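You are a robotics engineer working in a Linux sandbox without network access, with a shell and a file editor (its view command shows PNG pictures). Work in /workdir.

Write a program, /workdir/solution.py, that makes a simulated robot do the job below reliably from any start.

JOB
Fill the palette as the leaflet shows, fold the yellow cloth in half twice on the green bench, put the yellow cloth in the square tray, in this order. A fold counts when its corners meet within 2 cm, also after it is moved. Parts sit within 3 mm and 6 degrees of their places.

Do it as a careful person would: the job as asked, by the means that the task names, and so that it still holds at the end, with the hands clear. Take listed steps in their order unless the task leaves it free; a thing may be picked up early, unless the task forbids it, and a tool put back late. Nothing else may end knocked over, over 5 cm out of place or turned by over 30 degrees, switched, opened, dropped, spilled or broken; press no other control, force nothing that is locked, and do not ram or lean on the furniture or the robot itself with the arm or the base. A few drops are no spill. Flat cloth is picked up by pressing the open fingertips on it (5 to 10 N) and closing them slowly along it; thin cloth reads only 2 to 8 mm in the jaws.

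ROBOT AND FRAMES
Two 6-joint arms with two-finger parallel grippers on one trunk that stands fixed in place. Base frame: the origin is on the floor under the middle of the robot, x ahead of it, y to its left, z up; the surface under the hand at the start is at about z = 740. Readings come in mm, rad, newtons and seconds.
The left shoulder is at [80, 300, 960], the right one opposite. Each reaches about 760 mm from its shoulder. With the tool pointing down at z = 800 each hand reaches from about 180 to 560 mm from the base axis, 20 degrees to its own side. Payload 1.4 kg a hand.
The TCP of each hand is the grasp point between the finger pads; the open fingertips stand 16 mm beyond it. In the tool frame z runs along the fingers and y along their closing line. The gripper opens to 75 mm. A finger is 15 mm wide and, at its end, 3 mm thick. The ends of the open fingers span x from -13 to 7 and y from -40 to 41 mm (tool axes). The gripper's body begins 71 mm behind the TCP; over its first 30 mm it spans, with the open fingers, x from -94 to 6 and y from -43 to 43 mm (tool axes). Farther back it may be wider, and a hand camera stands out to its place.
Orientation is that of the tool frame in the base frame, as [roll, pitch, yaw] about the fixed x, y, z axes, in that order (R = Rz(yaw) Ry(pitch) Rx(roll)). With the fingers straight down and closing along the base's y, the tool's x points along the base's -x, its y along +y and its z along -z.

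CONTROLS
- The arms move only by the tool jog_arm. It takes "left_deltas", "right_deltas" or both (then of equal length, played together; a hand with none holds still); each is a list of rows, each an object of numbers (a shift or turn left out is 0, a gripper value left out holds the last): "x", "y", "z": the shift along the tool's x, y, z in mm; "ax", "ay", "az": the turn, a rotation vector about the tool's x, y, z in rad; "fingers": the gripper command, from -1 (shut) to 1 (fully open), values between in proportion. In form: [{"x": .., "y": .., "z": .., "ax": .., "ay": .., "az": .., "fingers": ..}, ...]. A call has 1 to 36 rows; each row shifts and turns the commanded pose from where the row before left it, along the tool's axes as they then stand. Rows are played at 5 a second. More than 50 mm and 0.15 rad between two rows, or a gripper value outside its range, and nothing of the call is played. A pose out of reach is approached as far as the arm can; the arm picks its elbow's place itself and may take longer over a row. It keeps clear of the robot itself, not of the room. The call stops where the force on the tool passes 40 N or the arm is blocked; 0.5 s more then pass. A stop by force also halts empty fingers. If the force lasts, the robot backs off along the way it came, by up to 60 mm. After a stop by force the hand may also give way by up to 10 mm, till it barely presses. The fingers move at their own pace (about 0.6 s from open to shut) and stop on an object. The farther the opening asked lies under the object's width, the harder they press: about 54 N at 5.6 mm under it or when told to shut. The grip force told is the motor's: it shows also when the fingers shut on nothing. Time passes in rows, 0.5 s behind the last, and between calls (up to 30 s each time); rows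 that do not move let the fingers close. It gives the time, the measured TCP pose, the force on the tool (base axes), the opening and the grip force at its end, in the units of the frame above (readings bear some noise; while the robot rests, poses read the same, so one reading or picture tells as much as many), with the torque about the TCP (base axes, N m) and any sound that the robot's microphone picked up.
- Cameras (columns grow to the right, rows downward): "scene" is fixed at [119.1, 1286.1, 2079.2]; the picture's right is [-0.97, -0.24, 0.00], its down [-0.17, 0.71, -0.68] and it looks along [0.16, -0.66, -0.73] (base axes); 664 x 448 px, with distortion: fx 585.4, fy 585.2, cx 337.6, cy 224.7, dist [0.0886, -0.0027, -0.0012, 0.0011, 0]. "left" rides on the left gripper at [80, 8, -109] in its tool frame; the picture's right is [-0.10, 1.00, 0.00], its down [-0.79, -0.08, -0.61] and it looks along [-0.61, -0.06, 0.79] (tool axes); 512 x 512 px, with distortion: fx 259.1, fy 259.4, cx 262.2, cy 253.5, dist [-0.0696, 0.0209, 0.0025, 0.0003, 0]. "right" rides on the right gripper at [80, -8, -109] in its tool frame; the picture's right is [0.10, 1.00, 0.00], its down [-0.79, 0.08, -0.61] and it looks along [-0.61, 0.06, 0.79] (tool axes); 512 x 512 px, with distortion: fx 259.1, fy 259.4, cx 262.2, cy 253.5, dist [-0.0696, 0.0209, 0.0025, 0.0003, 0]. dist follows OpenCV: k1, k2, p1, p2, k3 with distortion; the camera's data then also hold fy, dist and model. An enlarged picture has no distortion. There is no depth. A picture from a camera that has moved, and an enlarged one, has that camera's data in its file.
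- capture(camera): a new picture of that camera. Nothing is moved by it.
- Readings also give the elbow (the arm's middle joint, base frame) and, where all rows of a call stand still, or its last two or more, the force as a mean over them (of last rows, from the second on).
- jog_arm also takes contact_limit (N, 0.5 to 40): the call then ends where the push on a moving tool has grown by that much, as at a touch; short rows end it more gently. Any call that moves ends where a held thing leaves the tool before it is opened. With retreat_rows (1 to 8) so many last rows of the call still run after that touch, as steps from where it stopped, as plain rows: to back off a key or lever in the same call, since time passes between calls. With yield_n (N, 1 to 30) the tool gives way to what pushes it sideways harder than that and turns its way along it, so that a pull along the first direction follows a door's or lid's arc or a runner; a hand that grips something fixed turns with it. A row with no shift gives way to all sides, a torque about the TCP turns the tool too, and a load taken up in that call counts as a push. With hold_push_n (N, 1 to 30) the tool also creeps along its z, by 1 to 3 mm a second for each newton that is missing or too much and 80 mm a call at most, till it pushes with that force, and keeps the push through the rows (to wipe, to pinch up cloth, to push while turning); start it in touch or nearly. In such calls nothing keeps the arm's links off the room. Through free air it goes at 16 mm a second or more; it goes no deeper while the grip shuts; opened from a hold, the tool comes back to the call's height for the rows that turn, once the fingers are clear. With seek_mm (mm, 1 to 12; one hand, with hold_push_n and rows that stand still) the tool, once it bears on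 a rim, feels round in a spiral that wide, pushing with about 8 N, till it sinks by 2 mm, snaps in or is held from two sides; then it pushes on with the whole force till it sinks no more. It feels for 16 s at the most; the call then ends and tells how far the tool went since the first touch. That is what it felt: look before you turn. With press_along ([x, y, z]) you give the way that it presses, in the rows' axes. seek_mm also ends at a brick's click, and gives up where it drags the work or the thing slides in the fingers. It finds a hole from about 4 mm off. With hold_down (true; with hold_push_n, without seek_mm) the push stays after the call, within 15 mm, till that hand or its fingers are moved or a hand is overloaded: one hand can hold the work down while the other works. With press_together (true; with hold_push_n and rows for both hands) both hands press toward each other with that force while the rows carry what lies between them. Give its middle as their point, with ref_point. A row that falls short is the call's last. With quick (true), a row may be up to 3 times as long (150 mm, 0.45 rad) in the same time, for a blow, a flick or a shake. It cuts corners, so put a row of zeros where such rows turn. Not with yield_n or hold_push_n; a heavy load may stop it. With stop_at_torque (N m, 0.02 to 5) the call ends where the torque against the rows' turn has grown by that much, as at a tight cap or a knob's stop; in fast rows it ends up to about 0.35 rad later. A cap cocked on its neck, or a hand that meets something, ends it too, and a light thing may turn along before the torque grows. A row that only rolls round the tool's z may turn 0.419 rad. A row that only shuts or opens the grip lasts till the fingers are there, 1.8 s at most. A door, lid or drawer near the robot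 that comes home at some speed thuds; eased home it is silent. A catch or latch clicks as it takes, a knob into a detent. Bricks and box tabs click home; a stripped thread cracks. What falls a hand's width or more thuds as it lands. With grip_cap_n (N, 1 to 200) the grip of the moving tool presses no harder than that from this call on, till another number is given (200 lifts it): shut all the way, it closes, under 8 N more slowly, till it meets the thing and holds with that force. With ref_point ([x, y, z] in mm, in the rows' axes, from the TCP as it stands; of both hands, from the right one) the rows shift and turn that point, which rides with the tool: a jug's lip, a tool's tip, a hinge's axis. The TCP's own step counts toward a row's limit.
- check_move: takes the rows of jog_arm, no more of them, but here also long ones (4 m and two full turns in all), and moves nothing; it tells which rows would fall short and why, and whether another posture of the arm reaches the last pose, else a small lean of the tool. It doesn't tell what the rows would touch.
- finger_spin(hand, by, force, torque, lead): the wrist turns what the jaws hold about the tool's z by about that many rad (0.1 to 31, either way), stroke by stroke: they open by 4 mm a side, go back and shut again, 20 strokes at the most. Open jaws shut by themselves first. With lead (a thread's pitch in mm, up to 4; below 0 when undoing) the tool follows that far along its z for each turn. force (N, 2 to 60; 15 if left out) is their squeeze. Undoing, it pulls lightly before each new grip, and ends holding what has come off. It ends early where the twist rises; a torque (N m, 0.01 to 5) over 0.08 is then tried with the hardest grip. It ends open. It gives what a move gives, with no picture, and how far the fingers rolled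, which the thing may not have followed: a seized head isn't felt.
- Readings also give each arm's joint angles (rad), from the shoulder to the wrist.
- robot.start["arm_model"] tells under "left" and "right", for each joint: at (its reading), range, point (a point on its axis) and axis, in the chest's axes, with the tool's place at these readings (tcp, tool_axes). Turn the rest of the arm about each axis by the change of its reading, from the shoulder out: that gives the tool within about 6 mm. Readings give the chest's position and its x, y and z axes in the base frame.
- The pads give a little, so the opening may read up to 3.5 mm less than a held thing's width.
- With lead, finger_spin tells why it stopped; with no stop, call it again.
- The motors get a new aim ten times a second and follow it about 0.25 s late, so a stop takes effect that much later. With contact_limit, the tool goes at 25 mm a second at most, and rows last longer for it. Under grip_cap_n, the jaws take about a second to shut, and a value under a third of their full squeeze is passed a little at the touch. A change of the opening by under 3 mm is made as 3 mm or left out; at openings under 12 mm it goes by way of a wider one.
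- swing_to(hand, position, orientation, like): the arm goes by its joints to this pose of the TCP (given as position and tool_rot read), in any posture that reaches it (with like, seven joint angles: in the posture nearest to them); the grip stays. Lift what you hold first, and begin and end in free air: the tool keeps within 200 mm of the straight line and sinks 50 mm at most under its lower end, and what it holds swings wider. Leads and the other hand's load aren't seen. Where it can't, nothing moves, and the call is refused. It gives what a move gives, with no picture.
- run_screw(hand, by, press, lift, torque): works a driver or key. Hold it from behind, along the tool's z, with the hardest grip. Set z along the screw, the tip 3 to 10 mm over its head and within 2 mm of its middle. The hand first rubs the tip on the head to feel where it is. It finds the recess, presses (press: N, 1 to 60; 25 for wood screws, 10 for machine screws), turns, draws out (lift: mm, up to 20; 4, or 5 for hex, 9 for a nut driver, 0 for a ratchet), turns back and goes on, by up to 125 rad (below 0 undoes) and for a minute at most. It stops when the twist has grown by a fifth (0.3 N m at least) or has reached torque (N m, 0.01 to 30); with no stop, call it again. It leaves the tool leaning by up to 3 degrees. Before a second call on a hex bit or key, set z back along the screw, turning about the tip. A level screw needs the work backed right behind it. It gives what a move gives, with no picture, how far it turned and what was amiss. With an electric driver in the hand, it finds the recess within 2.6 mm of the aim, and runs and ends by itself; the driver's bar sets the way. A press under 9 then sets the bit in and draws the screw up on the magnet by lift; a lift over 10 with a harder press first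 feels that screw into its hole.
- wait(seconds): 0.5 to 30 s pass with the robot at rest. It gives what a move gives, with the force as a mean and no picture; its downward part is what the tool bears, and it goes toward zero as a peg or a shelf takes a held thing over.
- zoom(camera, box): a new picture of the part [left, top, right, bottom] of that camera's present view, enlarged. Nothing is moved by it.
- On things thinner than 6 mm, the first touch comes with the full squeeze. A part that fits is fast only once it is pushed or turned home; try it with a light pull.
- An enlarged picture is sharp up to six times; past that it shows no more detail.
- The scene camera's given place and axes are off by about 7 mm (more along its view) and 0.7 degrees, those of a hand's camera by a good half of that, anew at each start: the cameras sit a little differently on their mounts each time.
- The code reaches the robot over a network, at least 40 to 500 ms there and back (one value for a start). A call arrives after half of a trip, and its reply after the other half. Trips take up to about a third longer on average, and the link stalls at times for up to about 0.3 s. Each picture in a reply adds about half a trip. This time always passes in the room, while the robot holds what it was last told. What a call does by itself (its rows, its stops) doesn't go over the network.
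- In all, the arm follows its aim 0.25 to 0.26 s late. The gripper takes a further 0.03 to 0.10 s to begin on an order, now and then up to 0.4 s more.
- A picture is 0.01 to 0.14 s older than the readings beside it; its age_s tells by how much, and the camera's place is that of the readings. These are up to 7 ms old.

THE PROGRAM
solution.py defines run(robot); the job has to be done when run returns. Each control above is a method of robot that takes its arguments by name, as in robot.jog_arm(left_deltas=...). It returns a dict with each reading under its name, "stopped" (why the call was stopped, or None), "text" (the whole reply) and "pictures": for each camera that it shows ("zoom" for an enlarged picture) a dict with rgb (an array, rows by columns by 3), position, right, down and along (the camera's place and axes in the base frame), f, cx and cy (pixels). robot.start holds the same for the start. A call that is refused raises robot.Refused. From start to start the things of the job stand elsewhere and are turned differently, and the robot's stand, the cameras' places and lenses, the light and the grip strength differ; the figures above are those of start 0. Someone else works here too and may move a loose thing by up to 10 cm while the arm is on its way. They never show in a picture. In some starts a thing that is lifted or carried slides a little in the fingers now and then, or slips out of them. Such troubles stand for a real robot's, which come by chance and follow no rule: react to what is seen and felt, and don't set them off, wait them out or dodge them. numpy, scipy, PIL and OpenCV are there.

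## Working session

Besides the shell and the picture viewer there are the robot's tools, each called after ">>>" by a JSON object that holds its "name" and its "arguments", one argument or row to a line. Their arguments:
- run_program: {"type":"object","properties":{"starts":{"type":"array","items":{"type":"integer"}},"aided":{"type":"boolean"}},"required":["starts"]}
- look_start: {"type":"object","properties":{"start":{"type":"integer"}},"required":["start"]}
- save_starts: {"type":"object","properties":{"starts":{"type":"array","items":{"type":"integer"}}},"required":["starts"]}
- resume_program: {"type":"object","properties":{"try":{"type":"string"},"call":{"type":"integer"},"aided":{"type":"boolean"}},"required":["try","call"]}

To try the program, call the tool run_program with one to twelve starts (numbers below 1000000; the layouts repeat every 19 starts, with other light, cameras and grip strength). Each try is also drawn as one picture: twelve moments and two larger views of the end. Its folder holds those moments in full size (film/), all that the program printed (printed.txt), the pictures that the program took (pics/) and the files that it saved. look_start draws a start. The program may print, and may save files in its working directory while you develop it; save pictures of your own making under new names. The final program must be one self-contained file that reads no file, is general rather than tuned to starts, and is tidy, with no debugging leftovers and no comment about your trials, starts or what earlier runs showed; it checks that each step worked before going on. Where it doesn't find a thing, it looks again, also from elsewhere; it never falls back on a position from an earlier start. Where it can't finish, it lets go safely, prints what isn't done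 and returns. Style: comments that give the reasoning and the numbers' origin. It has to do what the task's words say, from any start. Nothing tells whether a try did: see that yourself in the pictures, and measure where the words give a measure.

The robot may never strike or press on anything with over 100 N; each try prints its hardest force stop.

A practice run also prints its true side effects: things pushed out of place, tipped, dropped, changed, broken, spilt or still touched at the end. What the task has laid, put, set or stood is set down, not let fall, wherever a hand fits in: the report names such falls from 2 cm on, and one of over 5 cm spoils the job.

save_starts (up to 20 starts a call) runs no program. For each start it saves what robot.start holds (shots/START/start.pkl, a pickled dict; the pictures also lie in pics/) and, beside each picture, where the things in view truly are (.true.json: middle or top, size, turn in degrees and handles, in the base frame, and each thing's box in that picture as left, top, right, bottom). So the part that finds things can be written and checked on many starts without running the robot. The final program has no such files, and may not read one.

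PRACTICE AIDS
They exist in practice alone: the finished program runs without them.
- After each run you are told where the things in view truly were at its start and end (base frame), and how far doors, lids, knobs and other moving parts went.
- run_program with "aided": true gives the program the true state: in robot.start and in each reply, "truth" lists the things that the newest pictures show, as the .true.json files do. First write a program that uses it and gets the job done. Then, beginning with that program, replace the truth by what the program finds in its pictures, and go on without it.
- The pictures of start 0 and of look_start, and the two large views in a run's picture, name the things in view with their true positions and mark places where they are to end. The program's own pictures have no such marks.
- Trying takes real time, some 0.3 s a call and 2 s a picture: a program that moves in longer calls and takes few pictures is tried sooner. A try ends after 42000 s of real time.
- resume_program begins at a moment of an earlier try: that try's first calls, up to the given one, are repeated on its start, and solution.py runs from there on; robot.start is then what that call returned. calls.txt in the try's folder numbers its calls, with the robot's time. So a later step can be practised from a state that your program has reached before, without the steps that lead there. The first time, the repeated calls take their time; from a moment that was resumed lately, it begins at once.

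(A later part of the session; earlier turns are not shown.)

```bash
cd /workdir; ls; cat src/70_fold.py
```

```text
__pycache__
cal
dry.sh
exp
final.sh
final_061.py
head.txt
mk.sh
mk2.sh
mk3.sh
pics
runs
shots
solution.py
src
src_028
src_029
src_033
src_034
src_035
src_036
src_043
src_044
src_049
src_050
src_051
src_052
src_053
src_056
src_058
src_059
src_060
src_061
start0
v


# ------------------------------------------------------------------ spreading and folding the cloth

PRESS = 7.0   # N, within the 5 to 10 that flat cloth needs
BEYOND = 6.0  # the outer finger stands on the bench this far beyond the cloth, and ploughs its rim into the jaws
ASIDE = 25.0  # an edge is held this far from its corner
FLAP = 33.0   # so much cloth lies ahead of the jaws once it has unrolled from them and is stroked flat
STAGGER = 2.5  # the top layer is laid this far to the left, for in the second fold it has the shorter way
BITE = 36.0   # the jaws' opening at a rim
# How to plough: the jaws' opening, how far beyond the rim the outer finger stands, the rim's thickness, the push.
# A fold that four layers round stands higher, and lifts a finger that isn't pressed down hard.
RIM, FOLD = (BITE, BEYOND, 2.0, PRESS + 2), (58.0, 12.0, 2.3, 17.0)
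ONE_LAYER = 2.85  # a loop of one layer reads 1.6 to 2.8 mm in the jaws
PATIENCE = 50  # steps, of which undoing and redoing both folds takes about eight; after that a fold is left as it comes
RIGHTMOST = 42.0  # with the cloth's middle at this y, the upright left hand still reaches its right edge
ROOM = 38.0   # between cloth and palette: the cloth lands up to 15 mm off, and a border that touches is rucked up
PARTINGS = np.array([level(angle) for angle in np.pi / 2 + 0.15 * np.arange(-8, 9)])
# More lean toward the other hand, and lean away from the robot.
EASINGS = sorted(((lean, out) for lean in np.arange(-5, 8) / 10 for out in np.arange(10) / 10), key=lambda easing: abs(easing[0]) + easing[1])


def extents(arm, T):
    """How far a hand, its wrist and its shoulder reach toward the other arm's side, for each of the PARTINGS."""
    wrist = apply(arm.read_of(T), -WRIST_TO_TCP)
    along = arm.side * np.vstack([apply(T, hand_points(42)), wrist, arm.base]) @ PARTINGS.T
    along[-2:] -= 75  # with a gap of 35 mm, the wrists stay 10 mm farther apart than the robot demands
    return -along.min(0)


class Hold:
    """Where the fingertips are to stand at an end of the cloth, and along which heading the jaws close there."""

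    def __init__(self, end, turn=0.0, aside=13.0):
        """At a flat corner they plough the edge that leaves its diagonal at `turn`; anything else they take from both sides."""
        self.end = end
        self.lean, self.floor = 0.0, BENCH  # the hand's lean, and the fingertips' height as read on the bench
        if end.flat:
            self.opening, self.aside, self.across, self.along = BITE, ASIDE, heading(end.inward) - turn, level(heading(end.inward) + turn)
        else:
            self.opening, self.aside, self.across, self.along = 44.0, aside, heading(end.inward) + np.pi / 2, end.inward
        self.tips = end.point + self.along * self.aside + level(self.across) * (self.opening / 2 - BEYOND) * end.flat

    def moved_by(self, view):
        """How far from its place a picture from close by shows the end; None if it isn't there."""
        end = self.end
        # From afar, an end that stands high shows some way off along its length.
        found = (outermost(view, end.point + end.inward * by + UP * end.height, -end.inward, 32) for by in (0, 26, -26))
        last = next((point for point in found if point is not None), None)
        if last is not None and not end.flat:
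            places = yellow_near(view, last, 36) - last
            aside = places[places @ end.inward < 17] @ level(self.across)
            last = last + level(self.across) * (aside.min() + aside.max()) / 2
            self.opening = np.clip(np.ptp(aside) + 14, 34, 56)
        return None if last is None else at_height(last - end.point, 0)


class Folder:
    """Spreads the cloth between palette and tray, folds it twice and lays it in the tray."""

    def __init__(self, rig, palette):
        self.rig, self.palette, self.chance = rig, palette, np.random.default_rng(0)
        self.bench = self.cloth = None
        self.tray = self.tray_home = self.tray_aside = None
        self.place = None    # the middle of the spread cloth
        self.spot = None     # where to look for the cloth
        self.hem = None      # the x of the folded cloth's near edge
        self.line = None     # the y midway between the hands that hold it
        self.holds = {}
        self.used = []       # places where the jaws have just let go of the cloth
        self.missed = []     # and where they found nothing to take
        self.far_next = False
        self.folded = False  # well or not
        self.steps = 0
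        self.rounds = 0      # of spreading, since the last fold
        self.tries = [0, 0]  # at the first fold and at the second
        self.top_corner = None
        self.stroked = False  # whether that has been stroked out since the second fold
        self.gap = None      # between the corners, as last seen

    # ---- making room

    def look_round(self):
        self.bench = survey(self.rig, self.palette)
        self.tray = find_tray(self.bench.views)
        note('tray', self.tray[:3, 3], round(heading(self.tray[:3, 0]), 2), 'true', TRUTH['square tray']['centre'], TRUTH['square tray']['yaw'], 'log', len(LOG))  #dev

    def move_tray(self, goal, within, turn):
        """Slides the tray till it is seen to stand near a pose, for it may swivel in the jaws; tells whether it had to."""
        for slides in range(5):
            miss = inverse(goal) @ self.tray
            left_over = wrap(4 * heading(miss[:3, 0])) / 4
            if norm(miss[:3, 3]) < within and abs(left_over) < turn:
                return slides > 0
            self.rig.move(self.rig.left, above(self.rig.left), parked(self.rig.left))
            note('slide to', goal[:3, 3], round(heading(goal[:3, 0]), 2))  #dev
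            try:
                slide_tray(self.rig, self.bench, self.tray, pose(goal[:3, 3], rot_z(-left_over) @ self.tray[:3, :3]))
            except Disturbed:
                note('TROUBLE slide', traceback.format_exc()[-200:])  #dev
                self.put_down()
            self.look_round()
        raise Disturbed("the tray doesn't go where it is wanted")

    def plan_room(self):
        """Chooses where the cloth is to lie, and where the tray is to stand meanwhile, to the right of it."""
        self.look_round()
        bench, points = self.bench, Bench.grid.points(BENCH)
        x, y = points[..., 0], points[..., 1]
        self.hem = max(bench.near + 42, 295)  # nearer than that, a hand's camera meets the robot
        board = ndimage.binary_opening(bench.wood & (self.out_from_tray(points) > 25) & (bench.to_cloth > 12), iterations=4)
        by_palette, by_board = (y[thing & (x > 240) & (x < self.hem + SIDE) & (y > 0)].min(initial=400) - SIDE / 2 for thing in (bench.palette, board))
        # Each hand has to reach the other one's side of the cloth; for that, its edge may lie on the thin board.
        middle = np.clip(min(by_palette - ROOM + 4, by_board - 10), RIGHTMOST, 65)
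        # Where the leaflet stands close, the open cloth has to lie nearer than the folded one.
        far = bench.far[abs(y[:, 0] - middle) < SIDE / 2].min()
        self.spot = self.place = np.array([np.clip(far - SIDE - 10, max(bench.near + 35, 245), self.hem) + SIDE / 2, middle, BENCH])
        # The tray's middle stays 50 mm from the bench's end, which pictures show up to 15 mm too far out.
        aside = max(bench.right_end + 65, min(middle - SIDE / 2 - 75 - TRAY_HALF, self.tray[1, 3]))
        self.tray_home, self.tray_aside = self.tray, pose([self.hem + 86, aside, TRAY_FLOOR])
        note('room', self.place, 'end', round(bench.right_end))  #dev

    def out_from_tray(self, points):
        """How far points lie outside the tray's walls."""
        return np.abs(apply(inverse(self.tray), points)[..., :2]).max(-1) - TRAY_HALF

    # ---- taking hold

    def ways_to(self, arm, hold):
        """The poses, each with its cost, in which the fingers come down on a hold beside the palette and the tray."""
        ways = []
        for turn in (0, 0.2, -0.2) if hold.end.flat else (0, 0.3, -0.3, 0.6, -0.6, 0.9, -0.9):
            for cost, T in stances(self.bench, arm, hold.tips, hold.across + turn):
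                fingers = apply(T, finger_points(hold.opening))
                on_palette = within(*apply(inverse(self.palette), fingers).T[:2], np.add(PALETTE_HALF, 3))
                on_wall = abs(self.out_from_tray(fingers) + TRAY_WALL / 2) < 8
                if not (on_palette | on_wall).any():
                    ways.append((cost + 0.9 * abs(turn), T))
        return ways

    def grips_for(self, holds):
        """The cheapest stances ({arm: pose}) for holds ({arm: Hold}) that leave a gap between the hands, or None."""
        arms, costs, poses = self.rig.arms, [], []
        tips = [holds[arm].tips if arm in holds else tips_of(arm.pose) for arm in arms]
        for arm in arms:
            # Each hand has to face the other one, or the edge between them twists.
            line = unit(tips[1] - tips[0]) * arm.side
            ways = [(cost, T) for cost, T in self.ways_to(arm, holds[arm]) if level(yaw_of(T)) @ line > -0.2] if arm in holds else [(0, arm.pose)]
            costs.append([cost for cost, _ in ways])
            poses.append([T for _, T in ways])
        if not all(poses):
            return None
        reach = [np.array([extents(arm, T) for T in each]) for arm, each in zip(arms, poses)]
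        cost = np.add.outer(*costs)
        cost[(reach[0][:, None] + reach[1][None]).min(2) > -35] = np.inf
        best = np.unravel_index(cost.argmin(), cost.shape)
        return {arm: each[index] for arm, each, index in zip(arms, poses, best) if arm in holds} if cost[best] < np.inf else None

    def is_fresh(self, point):
        return all(norm(point - other) > 25 for other in self.missed)

    def pairs(self):
        """Pairs of ends, the likeliest neighbouring corners first: (holds, 1 if the cloth lies on the robot's side of them, else -1)."""
        cloth, pairs = self.cloth, []
        ends = [end for end in cloth.ends() if self.is_fresh(end.point)]
        for left, right in ((a, b) for a in ends for b in ends if a.point[1] > b.point[1] + 60):
            line = right.point - left.point
            beyond = np.mean((cloth.points - left.point) @ np.cross(UP, line) > 0)
            # Neighbours are at most a side apart, and have most of the cloth on one side of their line.
            cost = 3.5 * max(0, min(beyond, 1 - beyond) - 0.2) + max(0, norm(line) - SIDE + 18) / 28 - norm(line) / 180
            cost += 1.2 * max(0, abs(heading(line) + np.pi / 2) - 0.4)
            # A pleat or twist that was held only falls out when the cloth hangs from its other ends.
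            cost += sum(0.9 * any(norm(end.point - point) < 70 for point in self.used) - end.merit for end in (left, right))
            cost += 0.2 * min(self.rounds, 3) * self.chance.normal()  # the same choice might lead to the same heap again
            way = 1 if beyond < 0.5 else -1
            # Laid down away from the robot, the cloth turns its untouched corners to the hands.
            pairs.append((cost - 0.25 * way, left, right, way))
        for _, left, right, way in sorted(pairs, key=lambda pair: pair[0])[:8]:
            for ends in product(left.forms(), right.forms()):
                yield {arm: Hold(end, arm.side * way * np.pi / 4) for arm, end in zip(self.rig.arms, ends)}, way

    def catch(self, arm, T, hold):
        """Pinches an end of the cloth, after a close look at it, till the jaws hold it."""
        rig = self.rig
        self.missed.append(hold.end.point)
        for _ in range(3):
            rig.move(arm, above(arm, BENCH + 40, T), opening=hold.opening)
            moved = hold.moved_by(rig.look(arm, hold.end.point, 140))
            note('  sight', arm.name, hold.end.flat, hold.end.point, moved, 'true', min(own() - hold.end.point, key=norm), 'log', len(LOG) - 1)  #dev
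            if moved is None:
                raise Disturbed("the cloth isn't where it was")
            hold.tips, hold.end.point = hold.tips + moved, hold.end.point + moved
            T = (self.grips_for({arm: hold}) or {arm: eased(arm, shifted(T, moved))})[arm]
            if norm(rot_vector(T[:3, :3].T @ arm.pose[:3, :3])) > 0.2:
                rig.move(arm, above(arm, BENCH + 40, T))
            pinch(rig, arm, T, hold.opening, PRESS)
            slid, w0 = tips_of(arm.pose) - tips_of(T), arm.width  #dev
            # A finger that skids far takes the cloth along.
            hold.floor, aside = tips_of(arm.pose)[2], (tips_of(arm.pose) - hold.end.point) @ hold.along
            hold.aside = np.clip(aside, ASIDE - 3, ASIDE + 6) if hold.end.flat else aside
            rig.play({arm: [above(arm, BENCH + 22, arm.pose)]}, step=10)
            note('  pinch', arm.name, 'slid', slid, 'w', w0, arm.width, 'lean', round(np.arccos(-T[2, 2]), 2), 'yaw', round(yaw_of(T) / DEG), 'held', min(apply(inverse(arm.pose), own()), key=norm))  #dev
            if arm.width > 1.2:
                hold.lean = np.arcsin(T[:3, 2] @ level(yaw_of(T)))
                self.holds[arm] = hold
                self.missed.pop()
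                return
            rig.fingers([arm], 30, 2)
            rig.move(arm, above(arm, BENCH + 40, arm.pose), step=15)
            hold.tips, hold.opening = hold.tips + (level(hold.across) if hold.end.flat else hold.end.inward) * 3, hold.opening + 6
        raise Disturbed("the jaws don't catch the cloth")

    def take(self, holds):
        """Brings the hands in from their own sides and takes the holds, the doubtful one first; tells whether they get at them."""
        grips = self.grips_for(holds)
        if grips is None:
            return False
        note('TAKE', [(a.name, bool(h.end.flat), round(float(h.end.merit), 1), int(norm(own() - h.end.point).argmin()), round(norm(own() - h.end.point).min())) for a, h in holds.items()])  #dev
        wide = {arm: arm.within_reach(shifted(T, [0, arm.side * 50, 110])) for arm, T in grips.items()}
        self.rig.move_both({arm: [above(arm), wide[arm], above(arm, BENCH + 70, T)] for arm, T in grips.items()}, opening=40)
        for arm in sorted(grips, key=lambda arm: holds[arm].end.flat):
            self.catch(arm, grips[arm], holds[arm])
        return True

    def let_go(self, arms, opening=30):
        self.rig.fingers(arms, opening, 2)
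        self.rig.move_both({arm: [above(arm, tips_of(arm.pose)[2] + 45, arm.pose)] for arm in arms}, step=20)

    def put_down(self):
        """After a mishap: lowers what the hands still hold onto the middle of the bench, and lets go of it."""
        rig = self.rig
        holding = [arm for arm in rig.arms if arm.opening == 0 and arm.width > 0.3 and tips_of(arm.pose)[2] > BENCH + 60]
< truncated lines 270-512 >
...(), tuck * np.ptp(points @ far)))
        note('  GAP', arm.name, np.round(gaps), 'log', len(LOG) - 1); DEV_GAP(gaps)  #dev
        return min(gaps, default=np.inf)

    def stack_gap(self):
        """How far apart the four corners lie. A top corner that falls a little short is often curled up, and is stroked out once."""
        gap = self.gap_at(self.rig.left)
        if 14.5 < gap < 32 and not self.stroked:
            self.stroked = True
            way, far = self.cloth.axes()
            iron(self.rig, self.bench, self.rig.left, self.top_corner, unit(way - far))
            say('stroke')  #dev
            gap = self.gap_at(self.rig.left)
        return gap

    def open_up(self):
        """Undoes the folds: hangs the cloth from its two upper corners, which are neighbours, and lays it out."""
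        rig, frame = self.rig, self.cloth.frame()
        left, right = rig.arms
        way, far = self.cloth.axes()
        twice = frame[3, 1] - frame[0, 1] < 0.75 * SIDE
        rig.move(left, above(left), parked(left))
        site = self.take_top(right, frame[3 if twice else 0], ONE_LAYER - 0.2)
        if twice:
            # Turned back along the diagonal, the top corner lays bare the next one. The hand leans away, to make room.
            rig.move(right, *[right.within_reach(on_tips(site + share * (far * 70 - way * 110) + UP * up, hand_down(1.1, lean)))
                              for share, up, lean in ((0.4, 60, 0.45), (1, 60, 0.85))], step=18)
            report('  bared'); scene_at(rig, site + [60, -60, 0], 400)  #dev
        self.take_top(left, frame[3], ONE_LAYER - 0.2)
        self.lay_out(self.hang(self.place[0] - 100), 1)

    # ---- the second fold, and the tray

    def sideways(self, arm, tips, way, pitch=0.0, lean=0.0):
        """A hand's pose with the jaws closing along `way`, and pitched toward it; more, or leant outward, where the reach needs it."""
        for more, out in EASINGS:
            T = pitched(on_tips(tips, hand_down(heading(way) - np.pi / 2, lean + out)), way, pitch + arm.side * more)
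            if more >= 0 and self.bench.allows(arm, T, BENCH + 33, 0.05, 24):
                return T
        raise Disturbed("a point is out of reach")

    def ploughing(self, arm, rim, way, opening, beyond, lean):
        """The level stance from which a hand ploughs a rim; it is turned, and at last leant, where the reach needs it."""
        for more, turn in sorted(((more, turn) for more in np.arange(14) / 20 for turn in np.arange(-5, 5) / 10), key=lambda each: each[0] + 0.4 * abs(each[1])):
            closing = level(heading(way) + turn)
            T = on_tips(rim + closing * (opening / 2 - beyond - 4 * abs(turn)), hand_down(heading(closing) - np.pi / 2, lean + more))
            stroke = [pitched(shifted(T, closing * go + UP * up), -closing, tilt) for go, up, tilt in ((0, -8, 0.05), (0, 14, 0.05), (opening / 3, 0, 0.17))]
            if all(self.bench.allows(arm, each, BENCH + 10, 0.03, opening) for each in stroke):
                return T
        raise Disturbed("the cloth's rim is out of reach")

    def plough(self, arm, corner, along, way, least, manner=RIM, lean=0.0):
        """Takes all layers at the cloth's right edge, `along` it from a corner, till the jaws read `least`; `way` points into the cloth.

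        Gives the corner's place, on the flat cloth, from the line that the jaws hold.
        """
        rig, (bite, beyond, thickness, force) = self.rig, manner
        for opening in bite + np.array([0, 4, 8]):
            rig.move(arm, above(arm, BENCH + 45, self.ploughing(arm, corner + along, way, opening, beyond, lean)), opening=opening)
            view = rig.look(arm, corner + along, 200)
            # Far from the corner, only the rim counts.
            corner = outermost(view, corner, -unit(way + unit(along)), 65) if norm(along) < 50 else corner
            rim = None if corner is None else outermost(view, corner + along, -way, 40, 8)
            if rim is None:
                raise Disturbed("the cloth isn't where it was")
            corner = at_height(corner, BENCH)
            corner = corner + way * ((rim - corner) @ way)
            note('  rim', arm.name, 'corner', corner, 'log', len(LOG) - 1); before = own()  #dev
            T = self.ploughing(arm, corner + along, way, opening, beyond, lean)
            # The cloth stays with the inner finger from where that comes down.
            down = pinch(rig, arm, T, opening, force, level(yaw_of(T) + np.pi / 2), thickness, 2.0)
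            held = at_height(corner - tips_of(down) - down[:3, 1] * opening / 2, 0)
            note('  PLOUGH', arm.name, opening, 'w', arm.width, 'down', tips_of(down) - tips_of(T), 'slid', tips_of(arm.pose) - tips_of(down), 'lean', round(np.arccos(-T[2, 2]), 2), round(yaw_of(T), 2), (own() - before)[IDX].astype(int).tolist(), 'corner', held[:2], 'held', DEV_HELD(arm))  #dev
            rig.play({arm: [above(arm, tips_of(arm.pose)[2] + 14, arm.pose)]}, step=10)
            if arm.width > least:
                return held
            self.let_go([arm])
        raise Disturbed("the jaws don't catch the cloth")

    def sight_corner(self, arm, guess, way, onward, reach):
        """Where a corner of the cloth would lie if it were flat, from its two edges; these run back from it against `way` and along `onward`."""
        view = self.rig.look(arm, guess + (onward - way) * 20, 230)
        tip = outermost(view, guess, unit(way - onward), reach)
        if tip is None:
            return None
        edges = [outermost(view, tip + along * 40, out, 35, 6) for along, out in ((-way, -onward), (onward, way))]
        note('   sight', arm.name, 'tip', tip, 'edges', edges, 'true', min(own(), key=lambda p: norm(p - tip) + p[2]), 'log', len(LOG) - 1)  #dev
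        hem, side = (tip if edge is None else edge for edge in edges)
        return at_height(hem + way * ((side - hem) @ way), BENCH)

    def fold_again(self):
        """Turns the right half of the doubled cloth over onto the left half, like a page.

        The left hand takes the two corners: it can end with its fingers pointing back along the
        page, which then slides out of them without a bend. The right hand takes the first fold's end.
        """
        rig, frame = self.rig, self.cloth.frame()
        left, right = rig.arms
        way, far = self.cloth.axes()
        TAG[0] = 'fold2'  #dev
        lower = frame[3] - way * 12  # outlines show too large, and the plough drags the cloth a little
        draw_back(rig)
        rig.move_both({left: [self.sideways(left, frame[0] + way * 60 + far * 30 + UP * 110, way)],
                       right: [self.sideways(right, frame[1] - way * 130 + UP * 110, way, 0, -0.3)]}, opening=40)
        corner = self.plough(left, frame[0], far * 26, way, 2.35)
        self.tries[1], self.stroked = self.tries[1] + 1, False
        starts = {left: at_height(tips_of(left.pose), BENCH)}
        rig.move(left, self.sideways(left, starts[left] + way * 8 + UP * 28, way, 0.15), step=12)
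        report('  lifted'); note('   held', DEV_HELD(left)); rig.look(left, starts[left] + corner * 0.6, 130)  #dev
        # Pitched to the left, this hand makes room for the other one. It draws the fold's end along a little.
        rig.move(left, self.sideways(left, starts[left] + way * 30 + UP * 34, way, 0.68, 0.1), step=12)
        self.plough(right, frame[1] + (way - far) * 20, -far * 20, way, 1.2, lean=-0.2)
        # The edge between the hands has 15 to 20 mm of slack. Pulled taut, it would fling them apart when one lets go.
        starts[right] = at_height(tips_of(right.pose), BENCH) + far * 15
        span = (starts[right] - tips_of(left.pose)) @ far
        # From the lower corners to each hand, once the page lies flat. Upper corners that fall a little short leave the lower ones in view.
        holds = {left: way * (corner @ way + 8) - far * (corner @ far - 3)}
        holds[right] = far * (holds[left] @ far + span) - way * 45
        # How each hand is pitched and leant, at the start and at the end.
        turns = {left: np.array([(0.68, 0.1), (0.8, 0.0)]), right: np.array([(-0.55, -0.2), (-0.7, 0.1)])}

        def over(short, up):
            """The hands' poses `short` of where the cloth in their jaws would end on the lower corners."""
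            share = 1 - short / (SIDE - 64)
            return {arm: self.sideways(arm, start + share * (lower + holds[arm] - start) + UP * max(up, 26 * (arm is right)), way,
                                       *turns[arm][0] + share * (turns[arm][1] - turns[arm][0])) for arm, start in starts.items()}

        def go(*stations, step=22):
            rig.move_both({arm: [over(*station)[arm] for station in stations] for arm in rig.arms}, step=step)
            if min(left.width, right.width) < 1:
                raise Disturbed("the cloth slipped out of a hand")

        go((210, 60), step=15)
        report('  up'); note('   held', DEV_HELD(left), 'span', round(span))  #dev
        # The fold rolls only one way, so the page stays slack till the lower corners have been seen.
        go((170, 88), (130, 96), (95, 88), (70, 80), (50, 62), (34, 46))
        seen = self.sight_corner(left, lower, way, far, 40)
        report('  close'); note('   lower', lower, 'seen', seen, 'holds', holds[left][:2], 'held', DEV_HELD(left))  #dev
        lower = lower if seen is None or norm(seen - lower) > 30 else seen
        go((14, 26), (0, 14), step=12)
        rig.settle({left: over(0, 14)[left]}, 2.5, 1)
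        report('  over'); note('   tips', [tips_of(arm.pose) for arm in rig.arms], 'off', [tips_of(arm.pose) - tips_of(over(0, 14)[arm]) for arm in rig.arms]); rig.look(left, lower, 180)  #dev
        # The hind finger stands while the jaws open, and the fold's end unrolls ahead of it.
        T = right.within_reach(shifted(right.pose, right.pose[:3, 1] * 8))
        right.aim = right.read
        rig.play({right: [T]}, step=8, opening=22)
        for by in (UP * 45 - way * 15, UP * 90 - way * 110):
            rig.play({right: [right.within_reach(shifted(T, by))]}, step=20)
        report('  right off')  #dev
        left.aim = left.read
        T = shifted(left.pose, -left.pose[:3, 1] * 7)
        rig.play({left: [left.within_reach(T)]}, step=7, opening=17)
        rig.play({left: [left.within_reach(shifted(T, way * go + UP * up)) for go, up in ((34, 12), (50, 50))]}, step=10)
        self.spot = lower + (far - way) * SIDE / 4
        say('fold2'); rig.look(left, lower, 180)  #dev
        rig.move(right, above(right), parked(right))
        iron(rig, self.bench, left, lower - way * 3 + far * 22, way)
        say('iron2')  #dev

    def put_in_tray(self):
        """Brings the tray up to the folded cloth, and draws the cloth over the wall by the middle of its last fold.

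        The hand is pitched toward the cloth. That rolls the fold up into a stiff rod, which takes all layers along alike.
        """
        rig, arm, frame = self.rig, self.rig.left, self.cloth.frame()
        way, far = self.cloth.axes()
        TAG[0] = 'tray'  #dev
        middle = (frame[0] + frame[1]) / 2
        goal = pose(at_height(middle - way * (TRAY_HALF + 32), TRAY_FLOOR), rot_z(heading(far)))
        goal[0, 3] = max(goal[0, 3], self.bench.near + TRAY_HALF - 15)
        self.move_tray(goal, 14, 0.1)
        rig.move_both({rig.right: [parked(rig.right)], arm: [self.sideways(arm, middle + way * 30 + UP * 110, way)]}, opening=40)
        self.plough(arm, frame[0], far * 70, way, 2.0, FOLD)
        start = at_height(tips_of(arm.pose), BENCH)
        # The cloth trails 115 mm behind the jaws and unrolls 40 mm ahead of them, in a tray that is 208 mm wide inside.
        inside = at_height(self.tray[:3, 3] - way * 45 - start + far * ((start - middle) @ far), 0)
        self.spot = self.tray[:3, 3]
        rig.move(arm, *[self.sideways(arm, start + share * inside + UP * up, way, 0.8) for share, up in
                        ((-0.03, 24), (0.03, 42), (0.12, 58), (0.45, 58), (0.8, 50), (0.92, 40), (1, 24))], step=16)
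        self.let_go([arm], 26)
        say('tray')  #dev

    # ---- the steps

    def meets(self, what, gap, most):
        """Notes and tells how far apart corners are seen, and whether that will do."""
        self.gap = gap
        print(f"{what}: the corners are {gap:.0f} mm apart." if gap < np.inf else f"{what}: no corner lies flat on top.")
        return gap < most or self.steps > PATIENCE

    def advance(self, stalled):
        """Looks at the cloth and does what comes next; tells whether it lies folded in the tray."""
        rig = self.rig
        TAG[0] = 'look'  #dev
        cloth = self.cloth = see_cloth(rig, self.spot)
        DEV_SEEN(self)  #dev
        self.holds, self.spot = {}, cloth.middle
        in_tray, sound = self.out_from_tray(cloth.middle) < 0, self.folded and not stalled
        # The job allows 20 mm, and the pictures show some less than there is. Every try leaves kinks,
        # so the next is less and less likely to be better.
        first, second = 18 + self.tries[0], min(16.5 + self.tries[1], 19.0)
        if sound and in_tray:
            TAG[0] = 'intray'  #dev
            if self.out_from_tray(cloth.frame()).max() < 12 and self.meets("In the tray", self.gap_at(rig.left), second + 1):
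                return True
        elif sound and cloth.lies_as(SIDE / 2, SIDE / 2):
            TAG[0] = 'stack'  #dev
            if self.meets("Second fold", self.stack_gap(), second):
                return self.put_in_tray()
        elif sound and cloth.lies_as(SIDE, SIDE / 2):
            TAG[0] = 'check1'  #dev
            if all(self.meets(f"First fold, {arm.name}", self.gap_at(arm, 1.25), first) for arm in rig.arms):
                return self.fold_again()
        TAG[0] = 'open' if self.folded else 'round%d' % self.rounds  #dev
        # Both hands have to reach a folded cloth in the tray, so the tray goes only just out of the way.
        aside = pose([self.tray_aside[0, 3], self.place[1] - SIDE / 2 - 40 - TRAY_HALF, TRAY_FLOOR]) if sound and in_tray else self.tray_aside
        if self.move_tray(aside, 22, 0.14):
            self.spot = self.tray[:3, 3] if in_tray else self.spot
            self.cloth = see_cloth(rig, self.spot)
        if sound:
            print("The cloth is opened up again.")
            self.open_up()
        elif in_tray or stalled:
            self.fetch()
        else:
            self.spread()

    def fold_into_tray(self):
        mishaps = 0  # in a row
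        while self.steps < PATIENCE + 14:
            self.steps += 1
            try:
                if self.advance(mishaps % 4 == 3):
                    return
                mishaps = 0
            except Disturbed as error:
                print(f"Looking again: {error}.")
                trouble(error)  #dev
                mishaps += 1
                self.put_down()
        raise GiveUp("the cloth doesn't come to lie folded in the tray")
```

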